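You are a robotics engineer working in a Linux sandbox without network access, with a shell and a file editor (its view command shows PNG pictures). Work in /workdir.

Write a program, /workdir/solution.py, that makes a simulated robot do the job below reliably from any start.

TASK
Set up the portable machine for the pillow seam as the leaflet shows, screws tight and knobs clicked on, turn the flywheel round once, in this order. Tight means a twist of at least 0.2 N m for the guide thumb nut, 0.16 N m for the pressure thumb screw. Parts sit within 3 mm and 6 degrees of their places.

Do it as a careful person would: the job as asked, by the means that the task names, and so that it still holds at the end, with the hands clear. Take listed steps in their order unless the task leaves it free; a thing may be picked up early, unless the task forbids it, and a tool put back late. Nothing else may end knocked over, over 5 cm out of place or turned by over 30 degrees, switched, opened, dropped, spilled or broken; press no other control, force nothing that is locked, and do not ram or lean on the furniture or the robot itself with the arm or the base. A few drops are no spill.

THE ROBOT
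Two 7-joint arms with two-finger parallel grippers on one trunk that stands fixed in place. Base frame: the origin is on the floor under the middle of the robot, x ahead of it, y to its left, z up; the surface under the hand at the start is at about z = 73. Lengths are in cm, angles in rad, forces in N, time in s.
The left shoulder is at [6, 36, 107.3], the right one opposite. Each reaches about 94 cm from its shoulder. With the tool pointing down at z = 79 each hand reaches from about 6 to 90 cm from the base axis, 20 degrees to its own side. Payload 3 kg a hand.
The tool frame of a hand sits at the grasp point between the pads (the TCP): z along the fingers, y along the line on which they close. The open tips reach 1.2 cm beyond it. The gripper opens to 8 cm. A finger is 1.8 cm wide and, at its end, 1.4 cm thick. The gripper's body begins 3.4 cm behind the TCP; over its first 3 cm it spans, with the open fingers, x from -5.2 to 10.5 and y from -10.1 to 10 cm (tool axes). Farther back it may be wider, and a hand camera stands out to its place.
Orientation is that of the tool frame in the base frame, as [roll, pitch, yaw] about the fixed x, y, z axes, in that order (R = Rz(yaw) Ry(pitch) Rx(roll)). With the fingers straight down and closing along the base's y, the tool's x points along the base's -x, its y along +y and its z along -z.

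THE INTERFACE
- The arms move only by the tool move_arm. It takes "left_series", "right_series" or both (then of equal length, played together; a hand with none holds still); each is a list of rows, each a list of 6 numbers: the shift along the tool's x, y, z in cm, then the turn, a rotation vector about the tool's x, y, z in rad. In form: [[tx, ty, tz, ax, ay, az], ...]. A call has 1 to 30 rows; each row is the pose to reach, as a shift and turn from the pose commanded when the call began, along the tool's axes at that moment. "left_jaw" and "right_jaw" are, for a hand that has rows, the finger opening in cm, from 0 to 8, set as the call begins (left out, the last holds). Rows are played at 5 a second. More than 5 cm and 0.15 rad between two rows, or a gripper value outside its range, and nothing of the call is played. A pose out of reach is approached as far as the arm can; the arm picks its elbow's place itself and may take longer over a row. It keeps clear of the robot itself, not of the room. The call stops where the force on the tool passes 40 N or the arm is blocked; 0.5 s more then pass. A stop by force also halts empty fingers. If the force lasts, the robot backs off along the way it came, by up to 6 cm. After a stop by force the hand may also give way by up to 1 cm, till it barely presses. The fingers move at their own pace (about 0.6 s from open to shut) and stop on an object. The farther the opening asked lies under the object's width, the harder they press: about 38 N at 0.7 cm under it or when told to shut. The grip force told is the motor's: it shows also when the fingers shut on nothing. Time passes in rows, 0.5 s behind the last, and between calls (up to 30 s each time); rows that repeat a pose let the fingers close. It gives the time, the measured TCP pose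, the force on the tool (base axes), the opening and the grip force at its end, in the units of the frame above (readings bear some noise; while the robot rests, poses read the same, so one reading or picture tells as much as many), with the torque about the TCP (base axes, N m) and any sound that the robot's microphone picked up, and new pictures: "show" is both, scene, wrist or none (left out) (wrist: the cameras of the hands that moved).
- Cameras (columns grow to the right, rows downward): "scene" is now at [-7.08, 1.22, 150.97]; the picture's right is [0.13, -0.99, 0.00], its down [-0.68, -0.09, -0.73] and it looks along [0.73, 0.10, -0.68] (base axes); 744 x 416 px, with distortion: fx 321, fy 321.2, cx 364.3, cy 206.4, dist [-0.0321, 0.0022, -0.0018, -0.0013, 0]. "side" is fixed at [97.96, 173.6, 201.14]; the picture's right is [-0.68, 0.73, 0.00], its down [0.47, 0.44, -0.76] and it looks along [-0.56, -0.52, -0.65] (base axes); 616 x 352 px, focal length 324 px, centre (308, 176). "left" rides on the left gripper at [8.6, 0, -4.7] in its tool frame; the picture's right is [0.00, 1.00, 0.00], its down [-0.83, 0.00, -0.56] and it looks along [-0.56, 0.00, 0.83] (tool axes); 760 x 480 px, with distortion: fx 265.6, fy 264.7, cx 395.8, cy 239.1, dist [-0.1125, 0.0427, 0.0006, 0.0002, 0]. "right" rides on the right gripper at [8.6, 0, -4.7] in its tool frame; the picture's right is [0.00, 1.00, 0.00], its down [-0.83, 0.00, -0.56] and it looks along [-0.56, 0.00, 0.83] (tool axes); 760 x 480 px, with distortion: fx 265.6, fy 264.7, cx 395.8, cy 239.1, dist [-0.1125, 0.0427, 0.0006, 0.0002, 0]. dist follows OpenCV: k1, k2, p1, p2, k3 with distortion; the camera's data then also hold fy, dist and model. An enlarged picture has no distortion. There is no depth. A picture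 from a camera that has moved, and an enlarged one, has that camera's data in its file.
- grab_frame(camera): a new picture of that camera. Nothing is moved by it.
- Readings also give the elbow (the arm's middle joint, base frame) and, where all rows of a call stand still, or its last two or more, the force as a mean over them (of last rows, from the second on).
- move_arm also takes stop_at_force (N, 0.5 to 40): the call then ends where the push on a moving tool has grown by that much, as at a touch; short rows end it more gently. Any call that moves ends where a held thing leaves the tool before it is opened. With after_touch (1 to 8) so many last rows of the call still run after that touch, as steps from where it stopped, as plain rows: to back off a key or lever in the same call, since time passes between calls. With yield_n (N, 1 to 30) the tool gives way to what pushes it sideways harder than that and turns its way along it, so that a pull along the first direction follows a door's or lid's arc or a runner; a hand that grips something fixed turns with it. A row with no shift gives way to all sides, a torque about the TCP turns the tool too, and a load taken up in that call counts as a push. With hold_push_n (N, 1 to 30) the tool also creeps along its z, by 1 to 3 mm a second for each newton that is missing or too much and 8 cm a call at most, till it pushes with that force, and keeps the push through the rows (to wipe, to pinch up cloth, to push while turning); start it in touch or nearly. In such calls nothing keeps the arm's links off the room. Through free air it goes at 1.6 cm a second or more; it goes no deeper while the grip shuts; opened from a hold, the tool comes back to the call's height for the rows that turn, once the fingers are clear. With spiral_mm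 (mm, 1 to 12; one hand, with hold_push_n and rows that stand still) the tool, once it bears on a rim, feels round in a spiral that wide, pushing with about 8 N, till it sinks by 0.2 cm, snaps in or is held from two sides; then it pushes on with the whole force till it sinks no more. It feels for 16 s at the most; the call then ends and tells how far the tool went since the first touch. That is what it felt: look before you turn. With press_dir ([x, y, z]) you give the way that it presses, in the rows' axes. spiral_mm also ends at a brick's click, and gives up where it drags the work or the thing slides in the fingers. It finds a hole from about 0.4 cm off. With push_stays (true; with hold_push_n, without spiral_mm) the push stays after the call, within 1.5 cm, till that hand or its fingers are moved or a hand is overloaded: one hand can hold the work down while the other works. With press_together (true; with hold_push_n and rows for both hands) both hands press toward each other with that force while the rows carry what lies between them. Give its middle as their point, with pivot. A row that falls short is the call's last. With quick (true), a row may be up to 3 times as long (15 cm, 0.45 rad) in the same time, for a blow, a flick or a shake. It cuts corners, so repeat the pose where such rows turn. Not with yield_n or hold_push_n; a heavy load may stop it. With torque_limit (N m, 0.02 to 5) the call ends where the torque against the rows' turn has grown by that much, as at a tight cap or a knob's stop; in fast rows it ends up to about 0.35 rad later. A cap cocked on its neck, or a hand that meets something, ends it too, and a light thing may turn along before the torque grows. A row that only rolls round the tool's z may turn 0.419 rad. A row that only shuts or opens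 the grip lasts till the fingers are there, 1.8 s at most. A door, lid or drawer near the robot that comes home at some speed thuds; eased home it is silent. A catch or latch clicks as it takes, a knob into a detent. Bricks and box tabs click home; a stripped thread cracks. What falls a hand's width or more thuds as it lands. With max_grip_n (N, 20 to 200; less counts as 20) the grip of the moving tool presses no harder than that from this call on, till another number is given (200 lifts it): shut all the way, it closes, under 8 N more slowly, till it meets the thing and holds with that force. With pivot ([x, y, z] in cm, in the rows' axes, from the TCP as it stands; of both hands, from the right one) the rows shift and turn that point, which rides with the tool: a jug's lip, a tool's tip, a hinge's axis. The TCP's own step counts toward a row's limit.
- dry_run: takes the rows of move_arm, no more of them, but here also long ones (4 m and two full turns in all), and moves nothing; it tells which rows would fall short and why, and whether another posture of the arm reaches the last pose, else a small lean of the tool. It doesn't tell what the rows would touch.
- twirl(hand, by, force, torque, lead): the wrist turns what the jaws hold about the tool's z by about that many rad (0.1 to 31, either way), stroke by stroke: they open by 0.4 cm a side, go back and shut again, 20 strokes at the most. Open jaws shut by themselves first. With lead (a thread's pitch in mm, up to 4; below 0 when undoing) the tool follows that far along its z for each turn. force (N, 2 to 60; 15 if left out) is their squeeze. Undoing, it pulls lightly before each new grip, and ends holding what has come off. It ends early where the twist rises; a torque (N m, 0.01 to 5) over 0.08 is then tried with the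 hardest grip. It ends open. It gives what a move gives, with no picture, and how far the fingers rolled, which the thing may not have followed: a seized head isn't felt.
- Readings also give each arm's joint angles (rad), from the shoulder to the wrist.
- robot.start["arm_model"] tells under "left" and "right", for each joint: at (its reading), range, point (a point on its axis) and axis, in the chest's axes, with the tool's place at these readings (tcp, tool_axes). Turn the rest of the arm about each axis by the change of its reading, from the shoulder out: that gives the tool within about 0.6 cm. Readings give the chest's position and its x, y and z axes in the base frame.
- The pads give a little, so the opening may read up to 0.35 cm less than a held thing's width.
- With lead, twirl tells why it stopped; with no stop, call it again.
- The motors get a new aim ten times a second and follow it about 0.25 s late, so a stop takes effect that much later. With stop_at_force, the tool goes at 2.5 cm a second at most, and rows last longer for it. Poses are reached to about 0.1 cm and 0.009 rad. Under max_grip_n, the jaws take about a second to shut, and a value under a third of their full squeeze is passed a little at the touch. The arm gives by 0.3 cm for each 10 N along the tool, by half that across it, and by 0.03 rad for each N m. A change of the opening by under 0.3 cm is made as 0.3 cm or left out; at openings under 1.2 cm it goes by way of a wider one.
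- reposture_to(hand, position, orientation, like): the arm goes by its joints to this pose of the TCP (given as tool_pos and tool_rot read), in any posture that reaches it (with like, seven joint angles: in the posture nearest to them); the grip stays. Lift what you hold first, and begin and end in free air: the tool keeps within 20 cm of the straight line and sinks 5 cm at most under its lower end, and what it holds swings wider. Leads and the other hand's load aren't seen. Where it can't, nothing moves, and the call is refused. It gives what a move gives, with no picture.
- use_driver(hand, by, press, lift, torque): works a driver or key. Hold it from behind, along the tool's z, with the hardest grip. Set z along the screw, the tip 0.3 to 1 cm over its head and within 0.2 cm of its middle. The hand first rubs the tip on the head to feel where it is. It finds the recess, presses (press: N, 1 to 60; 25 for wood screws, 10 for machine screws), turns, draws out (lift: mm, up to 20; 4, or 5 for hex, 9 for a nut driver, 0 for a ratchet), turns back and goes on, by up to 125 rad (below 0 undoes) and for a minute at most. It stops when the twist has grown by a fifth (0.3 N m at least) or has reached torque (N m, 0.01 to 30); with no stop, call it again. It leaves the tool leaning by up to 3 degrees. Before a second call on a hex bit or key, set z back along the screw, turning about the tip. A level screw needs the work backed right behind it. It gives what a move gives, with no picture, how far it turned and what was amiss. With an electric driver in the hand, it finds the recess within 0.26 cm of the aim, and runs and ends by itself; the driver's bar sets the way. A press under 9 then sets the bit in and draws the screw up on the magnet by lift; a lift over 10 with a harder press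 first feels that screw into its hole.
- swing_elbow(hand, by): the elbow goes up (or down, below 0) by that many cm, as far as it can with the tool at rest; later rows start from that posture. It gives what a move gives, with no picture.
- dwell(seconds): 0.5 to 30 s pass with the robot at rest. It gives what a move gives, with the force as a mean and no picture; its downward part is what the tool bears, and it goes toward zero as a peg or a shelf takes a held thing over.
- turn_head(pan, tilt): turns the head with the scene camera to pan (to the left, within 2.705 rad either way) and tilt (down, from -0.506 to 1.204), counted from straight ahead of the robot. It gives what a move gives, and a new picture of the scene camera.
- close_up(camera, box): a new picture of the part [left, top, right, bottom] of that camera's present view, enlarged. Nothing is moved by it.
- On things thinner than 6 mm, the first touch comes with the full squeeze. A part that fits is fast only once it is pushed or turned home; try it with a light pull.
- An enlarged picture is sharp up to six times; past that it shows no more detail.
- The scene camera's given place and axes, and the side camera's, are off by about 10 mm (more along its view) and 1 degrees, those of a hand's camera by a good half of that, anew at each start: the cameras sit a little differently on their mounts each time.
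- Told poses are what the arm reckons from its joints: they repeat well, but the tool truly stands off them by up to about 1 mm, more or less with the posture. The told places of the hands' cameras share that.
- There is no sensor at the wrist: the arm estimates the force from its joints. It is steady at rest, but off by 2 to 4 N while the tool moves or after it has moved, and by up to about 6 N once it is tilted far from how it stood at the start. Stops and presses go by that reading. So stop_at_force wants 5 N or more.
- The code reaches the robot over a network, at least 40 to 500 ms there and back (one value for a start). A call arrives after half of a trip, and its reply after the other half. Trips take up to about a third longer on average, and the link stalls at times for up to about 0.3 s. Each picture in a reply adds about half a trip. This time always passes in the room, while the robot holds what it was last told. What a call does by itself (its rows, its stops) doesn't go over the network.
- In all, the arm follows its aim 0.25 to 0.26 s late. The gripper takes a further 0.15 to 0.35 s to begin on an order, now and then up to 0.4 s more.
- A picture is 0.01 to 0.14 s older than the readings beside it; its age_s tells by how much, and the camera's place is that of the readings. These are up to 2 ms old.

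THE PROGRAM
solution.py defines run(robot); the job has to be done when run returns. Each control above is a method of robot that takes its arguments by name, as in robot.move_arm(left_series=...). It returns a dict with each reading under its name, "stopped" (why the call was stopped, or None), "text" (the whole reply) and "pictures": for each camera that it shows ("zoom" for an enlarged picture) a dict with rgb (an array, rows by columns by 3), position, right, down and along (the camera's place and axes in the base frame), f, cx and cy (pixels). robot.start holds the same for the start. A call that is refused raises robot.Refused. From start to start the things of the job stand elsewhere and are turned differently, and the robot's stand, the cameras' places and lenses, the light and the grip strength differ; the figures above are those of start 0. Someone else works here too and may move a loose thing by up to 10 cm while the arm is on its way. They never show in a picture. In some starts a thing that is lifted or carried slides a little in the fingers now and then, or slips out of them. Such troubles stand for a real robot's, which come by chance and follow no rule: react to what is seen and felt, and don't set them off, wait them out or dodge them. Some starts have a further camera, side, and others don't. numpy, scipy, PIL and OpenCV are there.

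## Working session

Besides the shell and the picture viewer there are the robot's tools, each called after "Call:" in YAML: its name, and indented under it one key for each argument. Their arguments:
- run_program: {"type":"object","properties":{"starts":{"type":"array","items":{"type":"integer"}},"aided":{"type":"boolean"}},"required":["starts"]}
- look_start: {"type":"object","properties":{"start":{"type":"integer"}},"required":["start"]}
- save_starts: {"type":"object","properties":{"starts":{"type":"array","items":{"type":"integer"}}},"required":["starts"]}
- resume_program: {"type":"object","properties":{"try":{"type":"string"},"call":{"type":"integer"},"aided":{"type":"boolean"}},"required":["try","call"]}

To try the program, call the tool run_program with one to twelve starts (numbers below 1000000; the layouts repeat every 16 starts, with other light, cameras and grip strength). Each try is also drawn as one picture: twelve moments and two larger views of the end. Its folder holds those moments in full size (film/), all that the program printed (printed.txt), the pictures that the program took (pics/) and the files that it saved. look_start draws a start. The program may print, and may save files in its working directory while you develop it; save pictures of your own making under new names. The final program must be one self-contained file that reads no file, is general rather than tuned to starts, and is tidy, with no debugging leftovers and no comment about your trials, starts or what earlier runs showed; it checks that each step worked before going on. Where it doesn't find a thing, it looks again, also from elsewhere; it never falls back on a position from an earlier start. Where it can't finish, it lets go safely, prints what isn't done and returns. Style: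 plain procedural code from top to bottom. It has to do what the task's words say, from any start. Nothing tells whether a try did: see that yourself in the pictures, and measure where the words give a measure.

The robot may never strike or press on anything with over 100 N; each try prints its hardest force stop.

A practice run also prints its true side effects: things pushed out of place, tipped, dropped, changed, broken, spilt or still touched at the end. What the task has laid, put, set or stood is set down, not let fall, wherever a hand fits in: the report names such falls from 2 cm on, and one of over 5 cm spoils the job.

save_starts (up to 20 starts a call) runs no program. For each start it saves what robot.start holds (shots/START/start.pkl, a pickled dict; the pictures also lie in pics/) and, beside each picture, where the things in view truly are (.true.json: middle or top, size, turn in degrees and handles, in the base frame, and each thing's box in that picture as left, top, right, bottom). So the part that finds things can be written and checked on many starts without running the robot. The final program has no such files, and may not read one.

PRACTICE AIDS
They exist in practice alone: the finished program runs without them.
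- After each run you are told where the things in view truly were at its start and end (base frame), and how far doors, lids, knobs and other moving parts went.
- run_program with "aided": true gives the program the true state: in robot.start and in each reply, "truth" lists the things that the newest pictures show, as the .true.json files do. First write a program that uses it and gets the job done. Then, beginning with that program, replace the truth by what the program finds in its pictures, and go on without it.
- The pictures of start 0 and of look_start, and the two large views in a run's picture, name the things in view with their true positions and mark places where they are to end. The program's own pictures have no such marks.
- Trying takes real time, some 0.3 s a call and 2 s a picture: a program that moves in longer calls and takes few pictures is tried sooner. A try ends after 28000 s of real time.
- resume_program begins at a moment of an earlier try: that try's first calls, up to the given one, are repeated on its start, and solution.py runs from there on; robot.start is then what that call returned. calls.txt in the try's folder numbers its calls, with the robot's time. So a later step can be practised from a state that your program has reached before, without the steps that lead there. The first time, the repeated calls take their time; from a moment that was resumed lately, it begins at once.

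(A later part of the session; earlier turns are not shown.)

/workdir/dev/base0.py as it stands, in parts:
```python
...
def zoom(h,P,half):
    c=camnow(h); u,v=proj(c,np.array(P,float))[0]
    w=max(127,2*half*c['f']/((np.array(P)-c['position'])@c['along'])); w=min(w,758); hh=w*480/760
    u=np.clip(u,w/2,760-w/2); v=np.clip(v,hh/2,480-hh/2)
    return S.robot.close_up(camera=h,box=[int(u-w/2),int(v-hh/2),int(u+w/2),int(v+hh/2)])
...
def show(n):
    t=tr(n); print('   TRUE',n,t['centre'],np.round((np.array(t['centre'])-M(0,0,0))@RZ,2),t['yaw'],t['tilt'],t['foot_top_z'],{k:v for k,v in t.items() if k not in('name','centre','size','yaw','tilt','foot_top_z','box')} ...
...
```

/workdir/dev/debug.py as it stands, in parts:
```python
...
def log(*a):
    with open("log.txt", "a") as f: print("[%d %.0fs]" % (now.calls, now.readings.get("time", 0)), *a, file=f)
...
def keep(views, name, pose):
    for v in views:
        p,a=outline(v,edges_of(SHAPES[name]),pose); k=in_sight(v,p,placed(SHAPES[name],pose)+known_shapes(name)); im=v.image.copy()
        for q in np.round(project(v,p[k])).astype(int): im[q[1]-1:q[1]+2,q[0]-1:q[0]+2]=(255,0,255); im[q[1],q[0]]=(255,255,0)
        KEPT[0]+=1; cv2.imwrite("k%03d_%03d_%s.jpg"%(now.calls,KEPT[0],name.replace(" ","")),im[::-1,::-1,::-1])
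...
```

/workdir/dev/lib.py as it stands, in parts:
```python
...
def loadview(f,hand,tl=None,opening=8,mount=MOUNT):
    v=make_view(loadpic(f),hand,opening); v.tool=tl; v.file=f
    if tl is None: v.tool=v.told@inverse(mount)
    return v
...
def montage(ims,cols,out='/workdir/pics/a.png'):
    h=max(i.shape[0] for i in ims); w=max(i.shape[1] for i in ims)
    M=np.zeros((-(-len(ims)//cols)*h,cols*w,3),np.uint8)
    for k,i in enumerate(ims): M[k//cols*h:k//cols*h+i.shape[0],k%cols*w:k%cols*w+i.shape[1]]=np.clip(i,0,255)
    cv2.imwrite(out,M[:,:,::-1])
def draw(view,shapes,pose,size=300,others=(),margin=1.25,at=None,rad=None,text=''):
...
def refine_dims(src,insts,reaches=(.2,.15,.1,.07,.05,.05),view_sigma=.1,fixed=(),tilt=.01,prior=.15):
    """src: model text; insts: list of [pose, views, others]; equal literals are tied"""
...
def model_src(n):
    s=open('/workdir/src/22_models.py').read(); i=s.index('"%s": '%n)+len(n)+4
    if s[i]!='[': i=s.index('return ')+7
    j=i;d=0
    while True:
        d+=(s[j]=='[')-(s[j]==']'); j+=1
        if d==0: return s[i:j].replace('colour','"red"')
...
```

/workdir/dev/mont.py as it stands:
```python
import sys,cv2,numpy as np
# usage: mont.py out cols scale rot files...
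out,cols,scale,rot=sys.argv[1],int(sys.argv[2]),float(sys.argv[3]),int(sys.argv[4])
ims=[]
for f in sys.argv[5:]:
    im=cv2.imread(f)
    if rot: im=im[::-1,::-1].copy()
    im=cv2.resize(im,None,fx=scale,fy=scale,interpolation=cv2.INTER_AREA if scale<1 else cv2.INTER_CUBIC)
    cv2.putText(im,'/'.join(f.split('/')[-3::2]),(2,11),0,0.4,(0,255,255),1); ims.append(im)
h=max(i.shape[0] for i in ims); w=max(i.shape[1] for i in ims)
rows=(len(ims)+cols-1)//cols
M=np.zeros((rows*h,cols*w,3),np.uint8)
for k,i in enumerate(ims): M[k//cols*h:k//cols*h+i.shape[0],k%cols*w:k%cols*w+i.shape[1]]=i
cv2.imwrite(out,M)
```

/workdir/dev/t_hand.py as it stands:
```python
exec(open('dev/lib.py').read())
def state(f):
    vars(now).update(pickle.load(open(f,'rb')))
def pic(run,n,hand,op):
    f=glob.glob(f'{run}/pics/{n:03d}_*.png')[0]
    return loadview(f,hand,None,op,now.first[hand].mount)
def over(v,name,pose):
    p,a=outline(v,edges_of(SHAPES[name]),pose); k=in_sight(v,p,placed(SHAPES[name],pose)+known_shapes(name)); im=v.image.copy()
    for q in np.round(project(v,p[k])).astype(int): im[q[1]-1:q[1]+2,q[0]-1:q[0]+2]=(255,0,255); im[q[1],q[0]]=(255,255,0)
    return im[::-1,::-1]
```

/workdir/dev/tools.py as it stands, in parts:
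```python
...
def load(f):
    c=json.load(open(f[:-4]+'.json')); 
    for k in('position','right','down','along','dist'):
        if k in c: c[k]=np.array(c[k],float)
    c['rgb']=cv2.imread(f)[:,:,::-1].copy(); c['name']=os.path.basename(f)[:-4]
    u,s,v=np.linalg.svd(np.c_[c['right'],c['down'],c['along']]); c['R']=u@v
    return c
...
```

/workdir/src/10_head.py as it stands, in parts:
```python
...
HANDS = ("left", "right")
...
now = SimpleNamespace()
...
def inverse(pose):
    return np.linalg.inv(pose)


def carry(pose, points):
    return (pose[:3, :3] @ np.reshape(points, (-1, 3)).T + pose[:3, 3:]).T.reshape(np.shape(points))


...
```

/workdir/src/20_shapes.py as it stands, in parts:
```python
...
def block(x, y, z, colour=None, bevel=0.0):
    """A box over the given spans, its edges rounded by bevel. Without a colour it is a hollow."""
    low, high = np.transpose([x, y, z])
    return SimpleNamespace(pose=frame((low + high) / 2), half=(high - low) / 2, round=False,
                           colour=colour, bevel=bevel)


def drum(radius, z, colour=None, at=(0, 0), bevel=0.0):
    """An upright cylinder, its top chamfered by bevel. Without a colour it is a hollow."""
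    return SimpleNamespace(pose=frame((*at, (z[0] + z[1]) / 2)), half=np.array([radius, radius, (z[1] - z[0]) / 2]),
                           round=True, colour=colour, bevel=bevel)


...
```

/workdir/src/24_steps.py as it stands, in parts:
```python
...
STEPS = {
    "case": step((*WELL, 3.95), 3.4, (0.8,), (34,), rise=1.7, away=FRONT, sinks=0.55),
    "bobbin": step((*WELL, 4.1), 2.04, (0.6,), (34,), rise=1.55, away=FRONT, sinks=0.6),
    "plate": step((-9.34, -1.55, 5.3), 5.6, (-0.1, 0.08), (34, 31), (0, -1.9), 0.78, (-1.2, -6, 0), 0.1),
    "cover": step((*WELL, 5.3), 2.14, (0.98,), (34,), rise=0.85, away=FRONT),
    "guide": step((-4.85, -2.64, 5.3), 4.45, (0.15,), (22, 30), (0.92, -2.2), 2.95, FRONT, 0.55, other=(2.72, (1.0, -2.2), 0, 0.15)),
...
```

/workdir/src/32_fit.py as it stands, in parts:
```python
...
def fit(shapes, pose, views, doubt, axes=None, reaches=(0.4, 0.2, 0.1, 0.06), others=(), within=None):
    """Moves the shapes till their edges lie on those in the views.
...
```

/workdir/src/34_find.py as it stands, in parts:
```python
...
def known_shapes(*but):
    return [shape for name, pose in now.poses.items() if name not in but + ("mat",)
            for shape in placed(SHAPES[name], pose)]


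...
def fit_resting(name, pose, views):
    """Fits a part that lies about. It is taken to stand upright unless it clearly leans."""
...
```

```bash
cd /workdir; cat > dev/show.sh <<'E'
#!/bin/bash
# usage: show.sh run_start from_step [pattern]
sed -n "/===== $2/,\$p" /workdir/runs/$1/log.txt | grep -E "${3:-plan|SEATED|SETBACK|lowered|!!|refused|pressed|machine to}" | sed -E 's/stopped in row [0-9]+ \((left|right) hand\): //; s/; the commanded pose is now the measured one//; s/the (left|right) tool went since the first touch//; s/  +/ /g; s/\[ /[/g; s/ \]/]/g' | cut -c1-${W:-170}
E
chmod +x dev/show.sh; dev/show.sh 027_start8 extension | head -22; echo; dev/show.sh 027_start2 'width knob' | head -24; echo; dev/show.sh 027_start7 extension | head -22; echo; dev/show.sh 027_start4 survey 'found|machine' | awk '{printf "%s %s %s %s | ", $4,$5,$6,$7}'
```

```text
[92 120s] plan extension l(72,39) y-0 t28 m7.3 l(64,20) y-0 t28 m3.1 True
[115 164s] lowered [-0. -0.02 -0.11] [-0.4, -2.0, -1.4] ERR [-0.01 0.02 -0.17] tilt 0/1
[120 171s] SEATED extension 0.71 [0.04 0.07 -0.04 0.22 0.22 0.14] true [-0.1 0. -0.09] yaw 0 tilt 0
[120 171s] plan width knob r(86,-29) y15 t15 m6.6 r(68,2) y30 t15 m6.4 True
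[148 219s] lowered [0.08 -0.04 0.26] [3.6, 0.8, -1.0] ERR [0.02 -0.08 0.12] tilt 1/1
[149 224s] pressed 8 [0.14 0.01 0.09] [-0.7, 0.8, 0.0] it sank and bears again, or is held from two sides [': [0.08, 0.01, 0.01]']
[150 225s] lowered [0.15 0.01 0.08] [-2.1, -0.1, 4.5] ERR [-0. -0.03 0.14] tilt 1/0
[151 228s] !! move_arm snap []
[151 228s] pressed 28 [0.17 0.01 -0.03] [-11.0, -5.1, 27.1] None ['heard: snap']
[156 235s] SEATED width knob 0.81 [-0.02 0.07 -0.04 0.55 0.28 30.] true [0.09 0. -0.] yaw 218 tilt 0
[156 235s] plan tension knob r(70,-22) y90 t0 m6.2 r(68,8) y30 t0 m7.4 True
[183 279s] lowered [0.01 0.18 0.28] [-0.8, 2.7, 5.6] ERR [-0.03 -0.01 0.19] tilt 1/0
[184 283s] pressed 8 [0.06 0.22 0.27] [-3.6, 0.6, -0.9] it sank and bears again, or is held from two sides [': [0.05, 0.07, 0.01]']
[185 284s] lowered [0.06 0.22 0.27] [-2.3, 0.8, -0.9] ERR [0.02 -0.07 0.18] tilt 1/0
[186 287s] !! move_arm snap []
[186 287s] pressed 28 [0.08 0.28 0.09] [-10.9, -6.7, 28.6] None ['heard: snap']
[191 294s] SEATED tension knob 0.77 [-0.37 -0. 0.1 0.89 0.19 30.] true [-0.05 0. -0.] yaw 131 tilt 0
[191 294s] plan screw r(79,-37) y-45 t0 m7.6 r(55,-18) y0 t0 m7.7 False
[211 332s] lowered [0.03 0.01 0.12] [-1.1, 1.2, -0.2] ERR [-0.07 -0.08 0.14] tilt 0/1
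[212 334s] plan screw l(55,-18) y0 t0 m7.6 l(68,14) y-15 t0 m8.3 True
[240 381s] lowered [0.02 -0.05 0.78] [-0.5, -1.1, 1.0] ERR [-0.23 0.02 0.05] tilt 0/0
[241 392s] pressed 8 [-0.26 0.08 0.46] [0.3, -2.6, 0.2] it sank and bears again, or is held from two sides [': [-0.29, 0.13, -0.35]']

[124 177s] plan width knob r(76,-37) y0 t-0 m8.2 r(68,2) y30 t0 m7.4 True
[152 222s] lowered [0.07 -0.06 0.45] [3.3, -1.7, -0.1] ERR [-0.14 0.01 0.09] tilt 1/0
[153 227s] pressed 8 [0.14 -0.01 0.1] [-1.3, -1.5, 1.5] it sank and bears again, or is held from two sides [': [0.09, 0.05, 0.01]']
[154 229s] lowered [0.15 -0.01 0.1] [-2.4, -2.0, 6.1] ERR [-0.16 -0.04 0.14] tilt 1/0
[155 231s] !! move_arm snap []
[155 231s] pressed 28 [0.13 -0.04 -0.03] [-11.3, -6.8, 27.2] None ['heard: snap']
[160 238s] SEATED width knob 0.77 [0.02 0.07 -0.02 1.08 0.31 30.] true [0.09 -0. -0.] yaw 223 tilt 0
[160 238s] plan tension knob r(50,-32) y-75 t0 m7.1 r(68,7) y30 t-0 m7.4 True
[187 280s] lowered [0.06 0.02 0.93] [-0.1, -0.9, 0.1] ERR [-0.09 -0.04 0.12] tilt 1/0
[188 283s] pressed 8 [0.08 0.26 0.27] [-1.3, -0.1, 0.2] it sank and bears again, or is held from two sides [': [0.0, 0.24, -0.66]']
[189 284s] lowered [0.1 0.29 0.25] [-2.5, -1.0, 6.1] ERR [-0.16 0.03 0.14] tilt 1/1
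[190 287s] !! move_arm snap []
[190 287s] pressed 28 [0.06 0.27 0.13] [-10.4, -6.9, 27.8] None ['heard: snap']
[192 291s] SETBACK the right hand met something on its way

[89 112s] plan extension l(62,49) y0 t28 m6.6 l(68,30) y0 t28 m3.6 True
[112 156s] lowered [-0.02 -0.05 -0.18] [0.3, -0.7, 0.1] ERR [-0.14 -0.02 -0.] tilt 0/0
[117 163s] SEATED extension 0.73 [-0.07 -0.14 0.11 0.08 0.35 0.22] true [-0.1 0. -0.09] yaw 0 tilt 0
[117 163s] plan width knob r(71,-20) y0 t15 m7.2 r(72,12) y30 t15 m6.4 True
[145 207s] lowered [0.06 0.09 0.16] [1.5, 1.2, 4.3] ERR [0.1 0.08 0.18] tilt 0/0
[146 209s] !! move_arm snap []
[146 209s] pressed 28 [0.15 0.11 -0.14] [-2.5, -1.5, 28.1] None ['heard: snap']
[151 216s] SEATED width knob 0.81 [-0.04 0.08 -0.02 0.47 -0.01 30.] true [0.09 0. -0.] yaw 269 tilt 0
[151 216s] plan tension knob l(58,-8) y-0 t0 m7.8 l(72,18) y-15 t0 m7.4 True
[179 262s] lowered [0.07 0.07 0.23] [-1.7, 0.8, 5.3] ERR [0.03 0.02 0.03] tilt 1/0
[180 268s] pressed 8 [-0.03 0.13 0.25] [3.5, -0.8, -1.9] it sank and bears again, or is held from two sides [': [-0.1, 0.03, 0.02]']
[181 269s] lowered [-0.02 0.11 0.23] [2.4, -0.1, 4.5] ERR [0.02 0.06 0.03] tilt 2/1
[182 272s] !! move_arm snap []
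[182 272s] pressed 28 [0.04 0.11 0.11] [-7.7, 3.4, 27.9] None ['heard: snap']
[187 278s] SEATED tension knob 0.84 [-0.14 -0.02 0.12 1.04 0.06 -15.] true [-0.05 0. -0.] yaw 74 tilt 0
[187 278s] plan screw r(76,-27) y0 t0 m7.8 r(46,-3) y45 t0 m8.3 False
[208 317s] lowered [0.09 0.09 0.18] [-1.1, -0.7, -0.2] ERR [-0.02 -0.01 0.15] tilt 0/0
[209 319s] plan screw l(46,-3) y-45 t0 m8.3 l(72,24) y-15 t0 m8.3 True
[237 365s] lowered [0.06 0.02 0.78] [0.5, 0.3, 1.2] ERR [-0.18 0.06 0.11] tilt 0/2
[238 376s] pressed 8 [-0.09 -0.08 0.44] [-2.4, -1.2, 1.3] it sank and bears again, or is held from two sides [': [-0.16, -0.08, -0.35]']
[239 377s] lowered [-0.09 -0.08 0.44] [-2.2, -0.7, 1.4] ERR [-0.03 0.06 0.07] tilt 0/0
[246 386s] lowered [0.16 0.05 0.79] [-0.6, 0.7, 0.9] ERR [-0.08 0.09 0.] tilt 1/0

machine 0.74 ERR [-0.14 | mat 0.87   | wide tray 0.76  | narrow tray 0.79  | basket 0.38   | extension 0.92 ERR [-0.08 | spool 0.85 ERR [0.02 | cap 0.67 ERR [-0. | width knob 0.86 ERR | tension knob 0.86 ERR | felt 0.77 ERR [0. | spare bobbin 0.88 ERR | case 0.86 ERR [-0.07 | cover 0.87 ERR [-0.05 | plate 0.88 ERR [-0.08 | guide 0.83 ERR [-0.09 | bobbin 0.92 ERR [-0.05 | pin 0.77 ERR [0.01 | nut 0.85 ERR [-0.06 | screw 0.73 ERR [0.05 | machine    | to [58. 14. 73.09] | 0.86 [-0.04 -0.14 0.09 | 0.73 [-0.04 -0.01 0.03 | 0.67 [-0.01 -0. 0.01 | set 0.84 ERR [-0.15 | 
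```

```bash
cd /workdir && grep -A3 -E "^\[190 .*pressed" runs/027_start2/log.txt | cut -c1-200; sed -n 189,194p runs/027_start2/calls.txt; dev/show.sh 027_start8 screw 'machine|in hand|lowered' | tail -18 | cut -c1-130; R=runs/027_start2; S=runs/027_start8; python3 dev/mont.py /tmp/m.png 2 1 0 $(ls $R/k*machine* | tail -3 | head -1) $(ls $R/k*machine* | tail -1) $(ls $S/k*screw* | tail -1) $(ls $S/k*machine* | tail -1)
```

```text
[190 287s] pressed 28 [0.06 0.27 0.13] [-10.4, -6.9, 27.8] None ['heard: snap']
[192 291s] stopped row 2 (right hand): the force on the tool passed  [-0.1, -1.7, 0.2] short by [ 0.01 -0.    1.82]
[192 291s] SETBACK the right hand met something on its way
[211 309s] again tension knob 0.14 ERR [-10.28  10.29 -20.61] tilt 0/0
189 284.5 s move_arm
190 287.1 s move_arm
191 289.7 s move_arm
192 290.6 s move_arm
193 292.6 s move_arm
194 294.8 s move_arm
[240 381s] lowered [0.02 -0.05 0.78] [-0.5, -1.1, 1.0] ERR [-0.23 0.02 0.05] tilt 0/0
[242 393s] lowered [-0.26 0.08 0.45] [0.2, -2.1, 0.3] ERR [-0.21 0.06 0.12] tilt 0/0
[244 395s] in hand 0.70 [0.03 -0.02 0.28] ERR [-0.24 -0. 0.16] tilt 0/0
[244 395s] machine 0.47 [-0. 0.02 -0.02 -0. 0.01 -0.04] ERR [0.07 0.07 -0.11] yaw -0.3
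[249 402s] lowered [0.13 -0. 0.82] [0.7, -1.8, 0.8] ERR [-0.2 0.07 0.06] tilt 0/1
[251 411s] lowered [-0.17 0.07 0.46] [1.5, -1.3, -0.6] ERR [-0.2 0.05 0.1] tilt 1/0
[253 412s] in hand 0.72 [0.05 -0.03 0.42] ERR [-0.34 0.08 0.2] tilt 1/0
[253 412s] machine 0.44 [0. -0.01 0. -0. 0.01 0.02] ERR [0.07 0.07 -0.11] yaw -0.3
[258 419s] lowered [-0.14 0.07 0.72] [-0.7, -0.8, -0.9] ERR [-0.16 0.03 0.16] tilt 1/1
[260 438s] lowered [-0.12 0.09 0.51] [-1.7, 0.0, -0.7] ERR [-0.14 0.06 0.15] tilt 1/0
[262 440s] in hand 0.75 [0.11 -0.02 0.19] ERR [-0.28 0.01 0.16] tilt 1/1
[262 440s] machine 0.42 [0. -0.01 0.03 -0. 0.02 -0.03] ERR [-0.04 0.06 -0.08] yaw -0.3
[267 447s] lowered [-0.03 -0.17 0.85] [-0.2, -1.0, -0.8] ERR [-0.26 0.1 0.21] tilt 1/0
[269 458s] lowered [-0.17 0.13 0.5] [1.2, -2.6, -0.9] ERR [-0.31 0.1 0.17] tilt 0/0
[271 459s] in hand 0.80 [0.09 -0.04 0.59] ERR [-0.39 0.06 0.21] tilt 1/0
[271 459s] machine 0.42 [0. 0.01 -0.01 -0. 0.02 0.01] ERR [-0.21 0.1 -0.09] yaw 0.7
[276 467s] lowered [0.02 0.12 0.88] [-1.3, -1.6, -1.2] ERR [-0.4 0.08 0.14] tilt 1/0
[278 475s] lowered [-0.36 0.14 0.57] [0.3, -2.2, 0.0] ERR [-0.38 0.09 0.23] tilt 1/0
```

View /tmp/m.png

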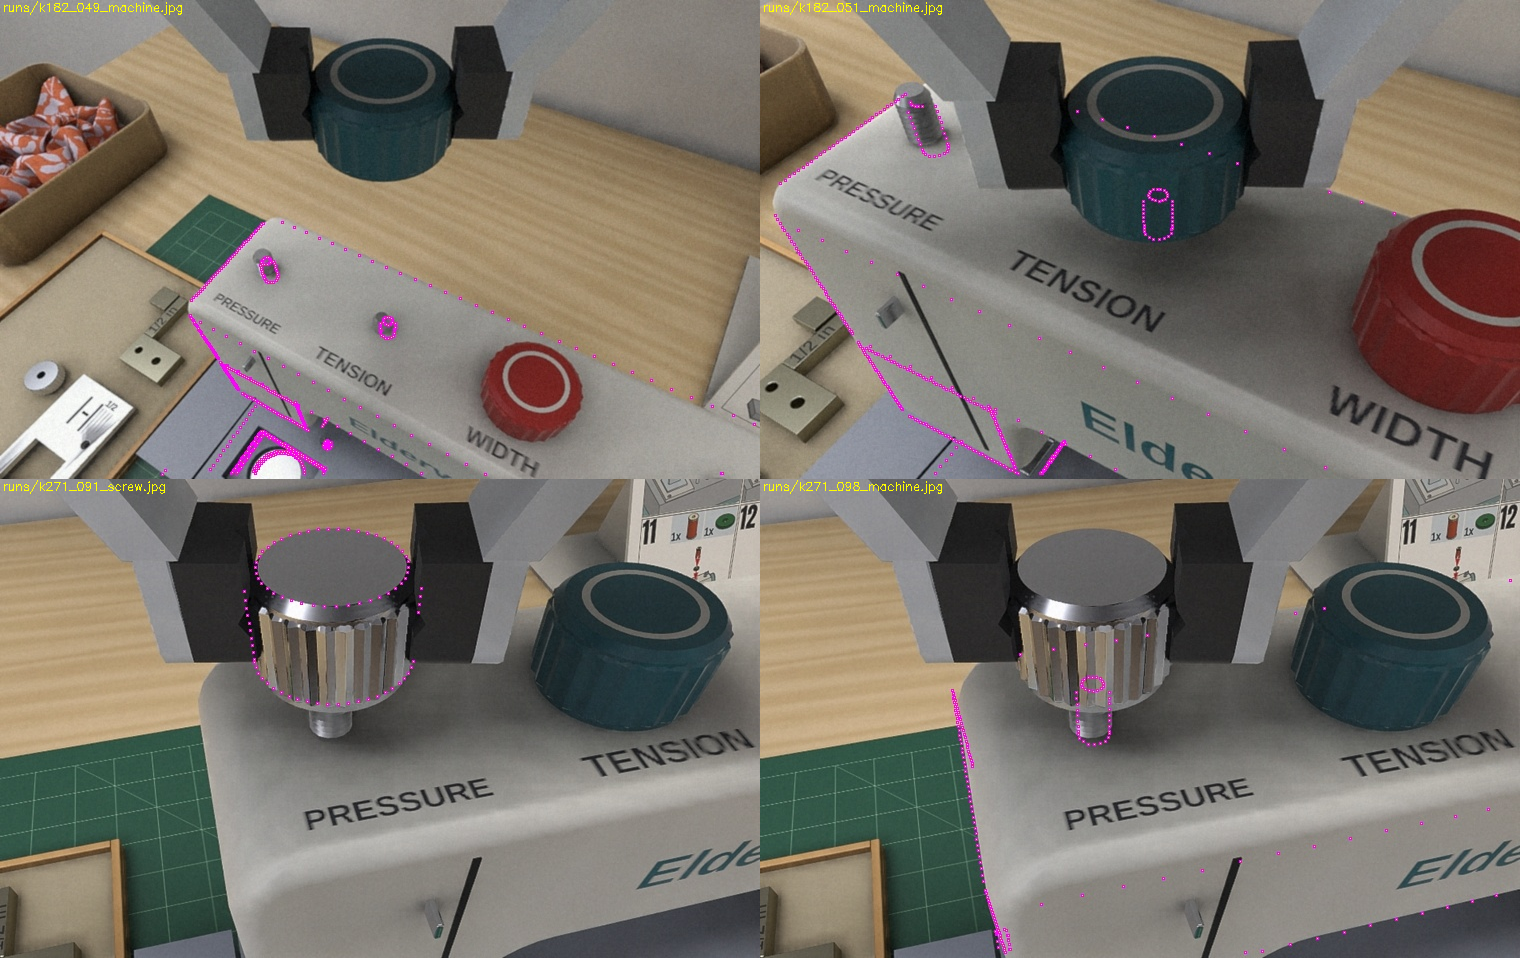

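```bash
cd /workdir && sed -n 61,116p dev/lib.py | cut -c1-240
```

```text
        sh=eval(text(x)); E=edges_of(sh,.1); dE=[]
        for k in range(nd):
            for e in(1e-4,-1e-4):
                E2=edges_of(eval(text(x+e*np.eye(nd)[k])),.1)
                if E2.shape==E.shape: dE.append((E2,e)); break
            else: dE.append((E,1))
        H=np.zeros((N,N)); g=np.zeros(N); j=0; res=[]
        for i,(P,vs,others) in enumerate(insts):
            for v in vs:
                Q=shifted(P,off[j]); p,a=outline(v,E,Q); k=in_sight(v,p,placed(sh,Q)+others)
                if k.sum()>5:
                    ac,o,c,px=edge_offsets(v,p[k],a[k],reach)
                    J=np.c_[np.array([np.sum((outline(v,E2[k],Q)[0]-p[k])*ac,1)/e for E2,e in dE]).T,ac,np.cross(p[k]-P[:3,3],ac),ac]
                    w=c/(max(reach/4,px/2)**2+o**2)/8; idx=np.r_[:nd,nd+6*i+np.arange(6),nd+6*len(insts)+3*j+np.arange(3)]
                    H[np.ix_(idx,idx)]+=J.T@(J*w[:,None]); g[idx]+=J.T@(w*o); res.append(c*(abs(o)<max(.03,px)))
                j+=1
        pr=np.r_[np.full(nd,1/prior**2),np.tile([1,1,1,1/tilt**2*100,1/tilt**2*100,1e3],len(insts)),np.full(3*nv,1/view_sigma**2)]
        d=np.linalg.solve(H+np.diag(pr),g-pr*np.r_[x-x0,np.zeros(6*len(insts)),off.ravel()])
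        x+=d[:nd]; off+=d[nd+6*len(insts):].reshape(-1,3)
        for i,I in enumerate(insts):
            t=d[nd+6*i:nd+6*i+6]; P=I[0].copy(); P[:3,:3]=Rotation.from_rotvec(t[3:]).as_matrix()@P[:3,:3]; P[:3,3]+=t[:3]; I[0]=P
    return text(x,'%.2f'),off,np.concatenate(res).mean()
def model_src(n):
    s=open('/workdir/src/22_models.py').read(); i=s.index('"%s": '%n)+len(n)+4
    if s[i]!='[': i=s.index('return ')+7
    j=i;d=0
    while True:
        d+=(s[j]=='[')-(s[j]==']'); j+=1
        if d==0: return s[i:j].replace('colour','"red"')
def setup(s):
    cal=pickle.load(open('/workdir/dev/cal.pkl','rb')); st=load_survey(SURVEYS[s]); now.mount_error=cal[s][0]; now.table=73.; now.poses={}; now.wood={h:np.zeros(3) for h in HANDS}
    wide=[v[0] for v in st]; tiles=sum([v[1:] for v in st],[])
    for h in HANDS: balance_colours(h,[v for v in wide if v.hand==h])
    return wide,tiles,cal[s][1]
def fake_world(s):
    global tool
    st=pickle.load(open('shots/%d/start.pkl'%s,'rb')); T=truth(s); now.table=73.; now.readings=st
    def tool(hand):
        r,p,y=np.degrees(st[hand+'_tool_rot']); return frame(st[hand+'_tool_pos'],y,p,r)
    now.arms={h:read_arm(st,h) for h in HANDS}
    f=np.array(T['felt']['centre'][:2]); f=np.round((f-(66.8,-13.5))/5)*5+(66.8,-13.5); M=frame((*(f+(.7,41)),73))
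    now.poses={'mat':M,'wide tray':M@frame((-4.6,21,0)),'narrow tray':M@frame((-4.6,-45,0)),'basket':M@frame((14,44.7,0)),'leaflet':M@frame((20,-43,0))}
    for n,t in T.items():
        now.poses[n]=true_pose(t)
        if n=='pin' and t['tilt']>45: now.poses[n]=frame(t['centre'],s*67,99)@frame(-middle(n))
    if os.path.exists('dev/poses%d.pkl'%s): now.poses['leaflet']=pickle.load(open('dev/poses%d.pkl'%s,'rb'))['leaflet']
def descr(a):
    T=a.tool; y=np.degrees(np.arctan2(-T[0,1],T[1,1])); t=np.degrees(np.arctan2(-T[2,0],-T[2,2]))
    return '%s(%.0f,%.0f) y%.0f t%.0f m%.1f'%(a.hand[0],T[0,3],T[1,3],y,t,a.merit)
def why(name,T,width,offsets=(),hands=HANDS):
    path=np.array(way_out(T,*offsets)); sh=obstacles(name); print(' room',np.round(hand_room(path,width+SLACK,sh),2).tolist())
    for h in hands:
        q=postures_for(h,path[:1]); print('  ',h,q[0].round(2),end=' ')
        for p in path:
            q,m=solve_arm(h,p[None],q,5); print('%.2f/%.1f'%(m[0],forearm_room(h,q,sh)[0]),end=' ')
        print()
```

```bash
cd /workdir && cat > dev/t_top.py <<'E'
exec(open('dev/t_hand.py').read())
def insts_of(runs,st):
    I=[]
    for R in runs:
        state(f'{R}/state_{st}.pkl'); M=now.poses['machine']; V={h:[] for h in HANDS}
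        for f in sorted(glob.glob(R+'/pics/*zoom.png'))[40:]:
            c=json.load(open(f[:-4]+'.json')); p=carry(inverse(M),c['position'])
            if 22<p[2]<40 and abs(p[1]+4)<9 and -19<p[0]<26:
                h=HAND(R,f,c); v=loadview(f,h,None,3,now.first[h].mount); v.told=v.told@now.mount_error[h]; V[h].append(v)
        for h in HANDS:
            if V[h]: I.append([M.copy(),V[h][:12],[]])
    now.mount_error={h:np.eye(4) for h in HANDS}
    return I
E
cat runs/027_start8/pics/$(ls runs/027_start8/pics | grep zoom.json | tail -1); sed -n 100,104p runs/027_start8/calls.txt; ls runs/027_start8/pics | grep png | sed -n 54,66p | tr '\n' ' '; grep -n -E "close_up|grab" runs/027_start8/calls.txt | sed -n 50,62p | tr '\n' ' '
```

```text
{"position": [60.33, 16.07, 101.11], "right": [0.2552, 0.9669, -0.0036], "down": [0.8017, -0.2096, 0.5598], "along": [0.5406, -0.1457, -0.8286], "f": 572.6, "cx": 414.4, "cy": 82.1, "age_s": 0.043}100 135.4 s move_arm
101 137.3 s move_arm
102 137.4 s close_up
103 140.8 s move_arm
104 144.0 s reposture_to
081_zoom.png 086_left.png 089_left.png 091_left.png 105_left.png 107_left.png 111_zoom.png 113_zoom.png 116_zoom.png 119_zoom.png 124_zoom.png 127_zoom.png 129_zoom.png 72:72 53.3 s close_up 76:76 89.8 s grab_frame 78:78 93.9 s grab_frame 80:80 97.0 s grab_frame 90:90 119.0 s grab_frame 92:92 120.7 s grab_frame 95:95 125.5 s close_up 97:97 129.8 s close_up 99:99 132.8 s close_up 102:102 137.4 s close_up 106:106 146.4 s close_up 108:108 148.5 s close_up 110:110 153.2 s close_up 
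```

```bash
cd /workdir && cat > dev/t_top.py <<'E'
exec(open('dev/t_hand.py').read())
def zooms(R):
    """(call, step, hand, file) of each enlarged picture"""
    calls=[int(l.split()[0]) for l in open(R+'/calls.txt') if 'close_up' in l]; fs=sorted(glob.glob(R+'/pics/*zoom.png'),key=lambda f:int(os.path.basename(f).split('_')[0]))
    plans=[(int(m[1]),m[2],'left' if m[3]=='l' else 'right') for l in open(R+'/log.txt') for m in [re.match(r'\[(\d+) \S+ plan (.*?) ([lr])\(',l)] if m]
    return [(c,*[p for p in plans if p[0]<c][-1][1:],f) for c,f in zip(calls[-len(fs):],fs) if c>plans[0][0]]
def insts_of(runs,steps,keep=lambda p:22<p[2]<45 and abs(p[1]+4)<11 and -22<p[0]<28):
    I=[]
    for R in runs:
        Z=zooms(R)
        for st in steps:
            f=f'{R}/state_{st.replace(" ","")}.pkl'
            if not os.path.exists(f): continue
            state(f); M=now.poses['machine']; V=[]
            for c,s,h,f in Z:
                if s==st:
                    v=loadview(f,h,None,STEPS[st].width,now.first[h].mount); v.told=v.told@now.mount_error[h]
                    if keep(carry(inverse(M),v.told[:3,3])): V.append(v)
            if V: I.append([M.copy(),V[:3],known_shapes('machine')])
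    now.mount_error={h:np.eye(4) for h in HANDS}
    return I
E
cat > /tmp/t.py <<'E'
exec(open('dev/t_top.py').read())
I=insts_of(['runs/027_start%d'%s for s in(8,2,7)],['width knob','tension knob','screw'])
src='''[block((-12.1, 17.3), (-1.17, 5.01), (15.27, 20.5), "white", 0.5), block((-12.1, -6.67), (-1.17, 5.01), (11.3, 16.0), "white", 0.5),
drum(0.29, (20.5, 21.75), "steel", (-9.81,1.9), 0.1), drum(0.28, (20.5, 21.37), "steel", (-4.1,1.9), 0.11), drum(0.28, (20.5, 21.37), "steel", (1.89,1.9), 0.11),
drum(0.281, (20.5, 21.38), "steel", (8.2,1.9), 0.12), drum(0.25, (20.83, 22.45), "steel", (14.54,1.9), 0.101), drum(0.85, (20.5, 20.83), "steel", (14.54,1.9))]'''
for i in I: i[0]=fit(eval(src),i[0],i[1],(.5,.5,.15,.05,.05,1),None,(.5,.3,.15),i[2])[0]
t,off,r=refine_dims(src,I,fixed=('1.9','20.5','16.0','-4.1'),view_sigma=.04,tilt=.003); print(t,r,off.std(0))
sh=eval(t); montage([draw(v,sh,i[0],400,i[2],at=carry(i[0],(x,1.9,20.5)),rad=5) for i,x in zip(I[:6],[3,-6,-9]*2) for v in i[1][:2]],4,'/tmp/m.png')
E
python3 /tmp/t.py
```

```text
[block((-12.08, 17.30), (-1.22, 4.91), (15.47, 20.5), "white", 0.28), block((-12.08, -6.63), (-1.22, 4.91), (11.67, 16.0), "white", 0.28),
drum(0.32, (20.5, 21.83), "steel", (-9.80,1.9), 0.07), drum(0.34, (20.5, 21.39), "steel", (-4.15,1.9), 0.13), drum(0.34, (20.5, 21.39), "steel", (1.83,1.9), 0.13),
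drum(0.36, (20.5, 21.34), "steel", (8.26,1.9), 0.14), drum(0.25, (20.81, 22.45), "steel", (14.50,1.9), 0.10), drum(0.79, (20.5, 20.81), "steel", (14.50,1.9))] 0.5056138 [0.009 0.013 0.01 ]
```

View /tmp/m.png

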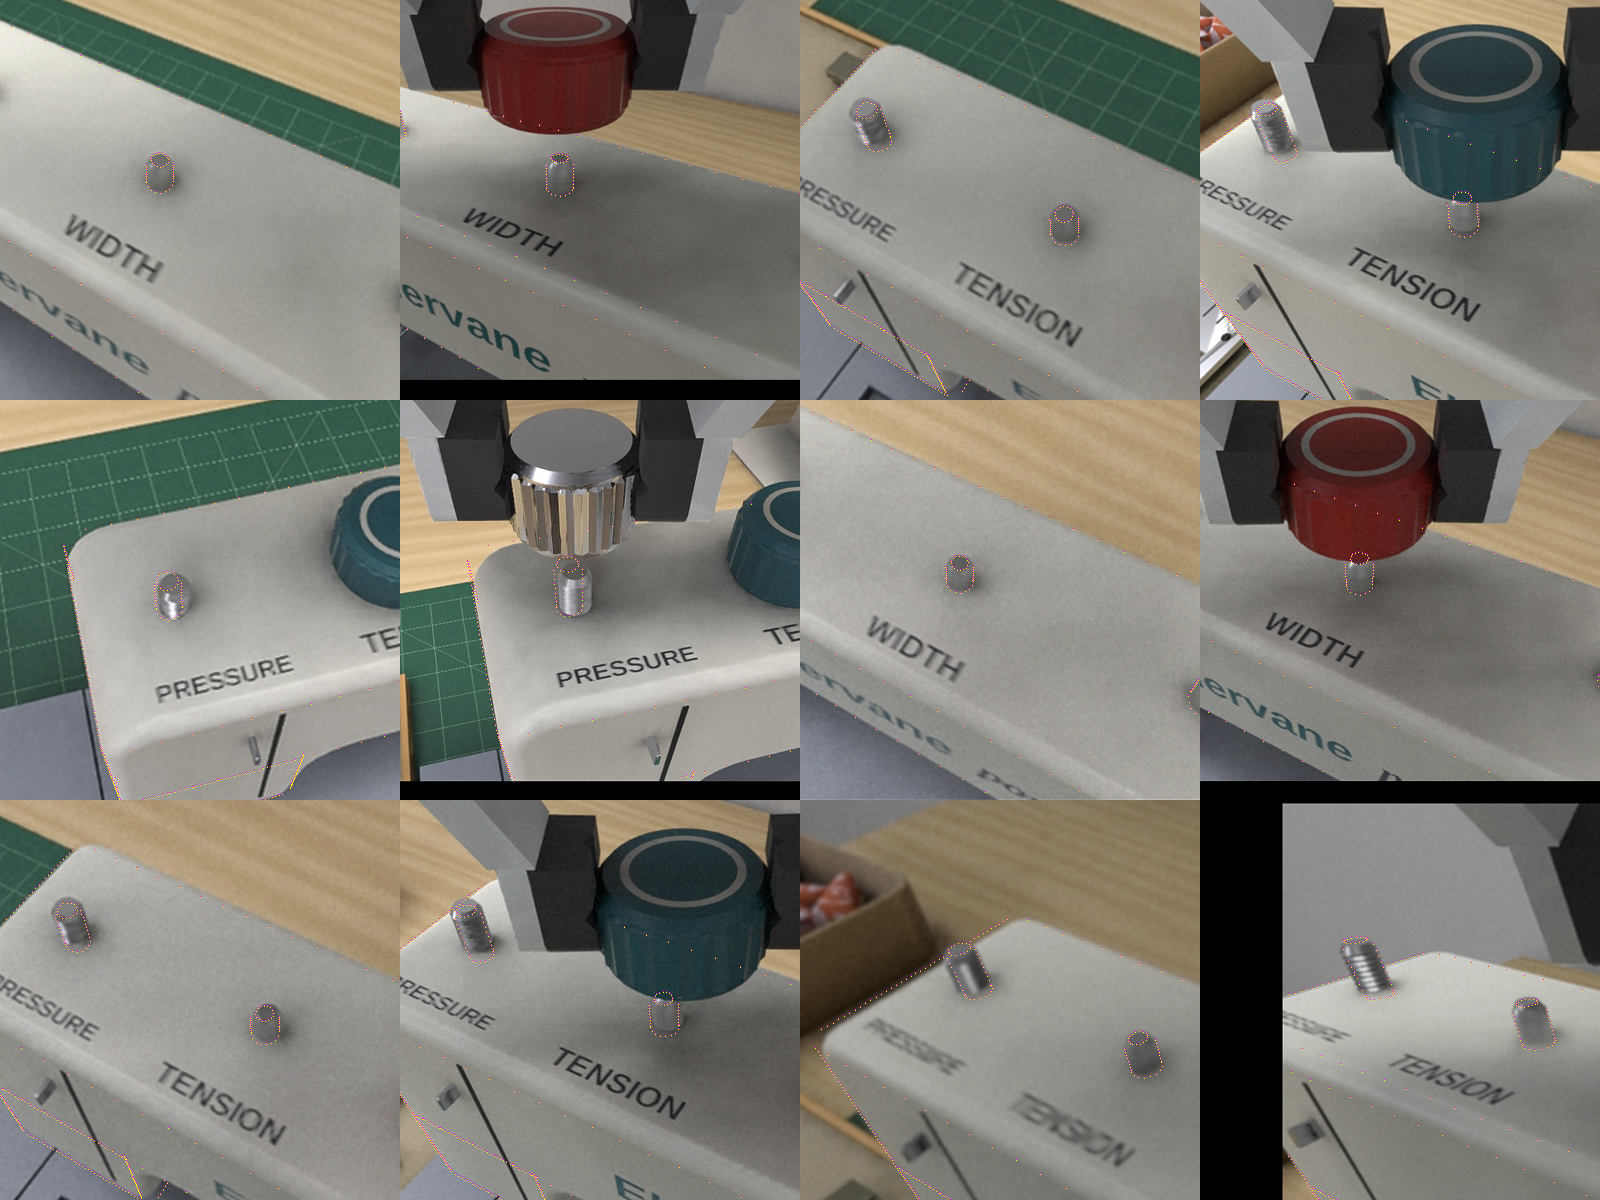

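```bash
cd /workdir && cat >> dev/t_top.py <<'E'
def pick_insts(runs,name):
    I=[]
    for R in runs:
        f=f'{R}/state_{name.replace(" ","")}.pkl'
        if not os.path.exists(f): continue
        state(f); V=[]
        for c,s,h,f in zooms(R):
            if s==name: v=loadview(f,h,None,STEPS[name].width+1.5,now.first[h].mount); v.told=v.told@now.mount_error[h]; V.append(v)
        now.mount_error={h:np.eye(4) for h in HANDS}
        if len(V)>2: I.append([fit_resting(name,now.poses[name],V[:3])[0],V[:3],known_shapes(name)])
    return I
E
cat > /tmp/t.py <<'E'
exec(open('dev/t_top.py').read())
RS=['runs/027_start%d'%s for s in(8,2,7)]
I=insts_of(RS,['width knob','tension knob','screw'])
for i in I: i[1]=i[1][:2]
src='''[block((-12.08, 17.3), (-1.2, 4.95), (15.4, 20.5), "white", 0.4), block((-12.08, -6.67), (-1.2, 4.95), (11.5, 16.0), "white", 0.4),
drum(0.31, (20.5, 21.8), "steel", (-9.81,1.95), 0.1), drum(0.3, (20.5, 21.37), "steel", (-4.1,1.9), 0.11), drum(0.3, (20.5, 21.37), "steel", (1.89,1.9), 0.11),
drum(0.301, (20.5, 21.38), "steel", (8.3,1.9), 0.12), drum(0.25, (20.83, 22.45), "steel", (14.54,1.9), 0.101), drum(0.85, (20.5, 20.83), "steel", (14.54,1.9))]'''
for i in I: i[0]=fit(eval(src),i[0],i[1],(.5,.5,.15,.05,.05,1),None,(.5,.3,.15),i[2])[0]
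t,off,r=refine_dims(src,I,fixed=('1.9','20.5','16.0','4.1'),view_sigma=.04,tilt=.003); print(t,r,off.std(0))
for n,s in (('screw','[drum(1.28, (0.3, 1.7), "steel", bevel=0.2), drum(0.75, (0, 0.3), "steel")]'),('width knob',None),('tension knob',None)):
    I=pick_insts(RS,n); t,off,r=refine_dims(s or model_src(n),I,view_sigma=.02); print(n,t,r,[i[0][2,3].round(2) for i in I])
E
python3 /tmp/t.py
```

```text
[block((-12.04, 17.30), (-1.20, 4.95), (15.49, 20.5), "white", 0.27), block((-12.04, -6.58), (-1.20, 4.95), (11.71, 16.0), "white", 0.27),
drum(0.28, (20.5, 21.90), "steel", (-9.73,1.95), 0.02), drum(0.34, (20.5, 21.45), "steel", (-4.1,1.9), 0.12), drum(0.34, (20.5, 21.45), "steel", (1.88,1.9), 0.12),
drum(0.35, (20.5, 21.38), "steel", (8.31,1.9), 0.14), drum(0.25, (20.82, 22.45), "steel", (14.58,1.9), 0.10), drum(0.79, (20.5, 20.82), "steel", (14.58,1.9))] 0.54847604 [0.01  0.011 0.012]
screw [drum(1.33, (0.22, 1.78), "steel", bevel=0.24), drum(0.75, (0, 0.22), "steel")] 0.7905691 [np.float64(73.77), np.float64(73.03)]
width knob [drum(1.63, (0, 1.45), "red", bevel=0.23), drum(1.10, (1.45, 1.45)), drum(0.94, (1.45, 1.45))] 0.83479893 [np.float64(73.31), np.float64(73.32), np.float64(73.99)]
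tension knob [drum(1.62, (0, 1.49), "red", bevel=0.23), drum(1.10, (1.49, 1.49)), drum(0.95, (1.49, 1.49))] 0.83259416 [np.float64(73.28), np.float64(73.98), np.float64(73.14)]
```

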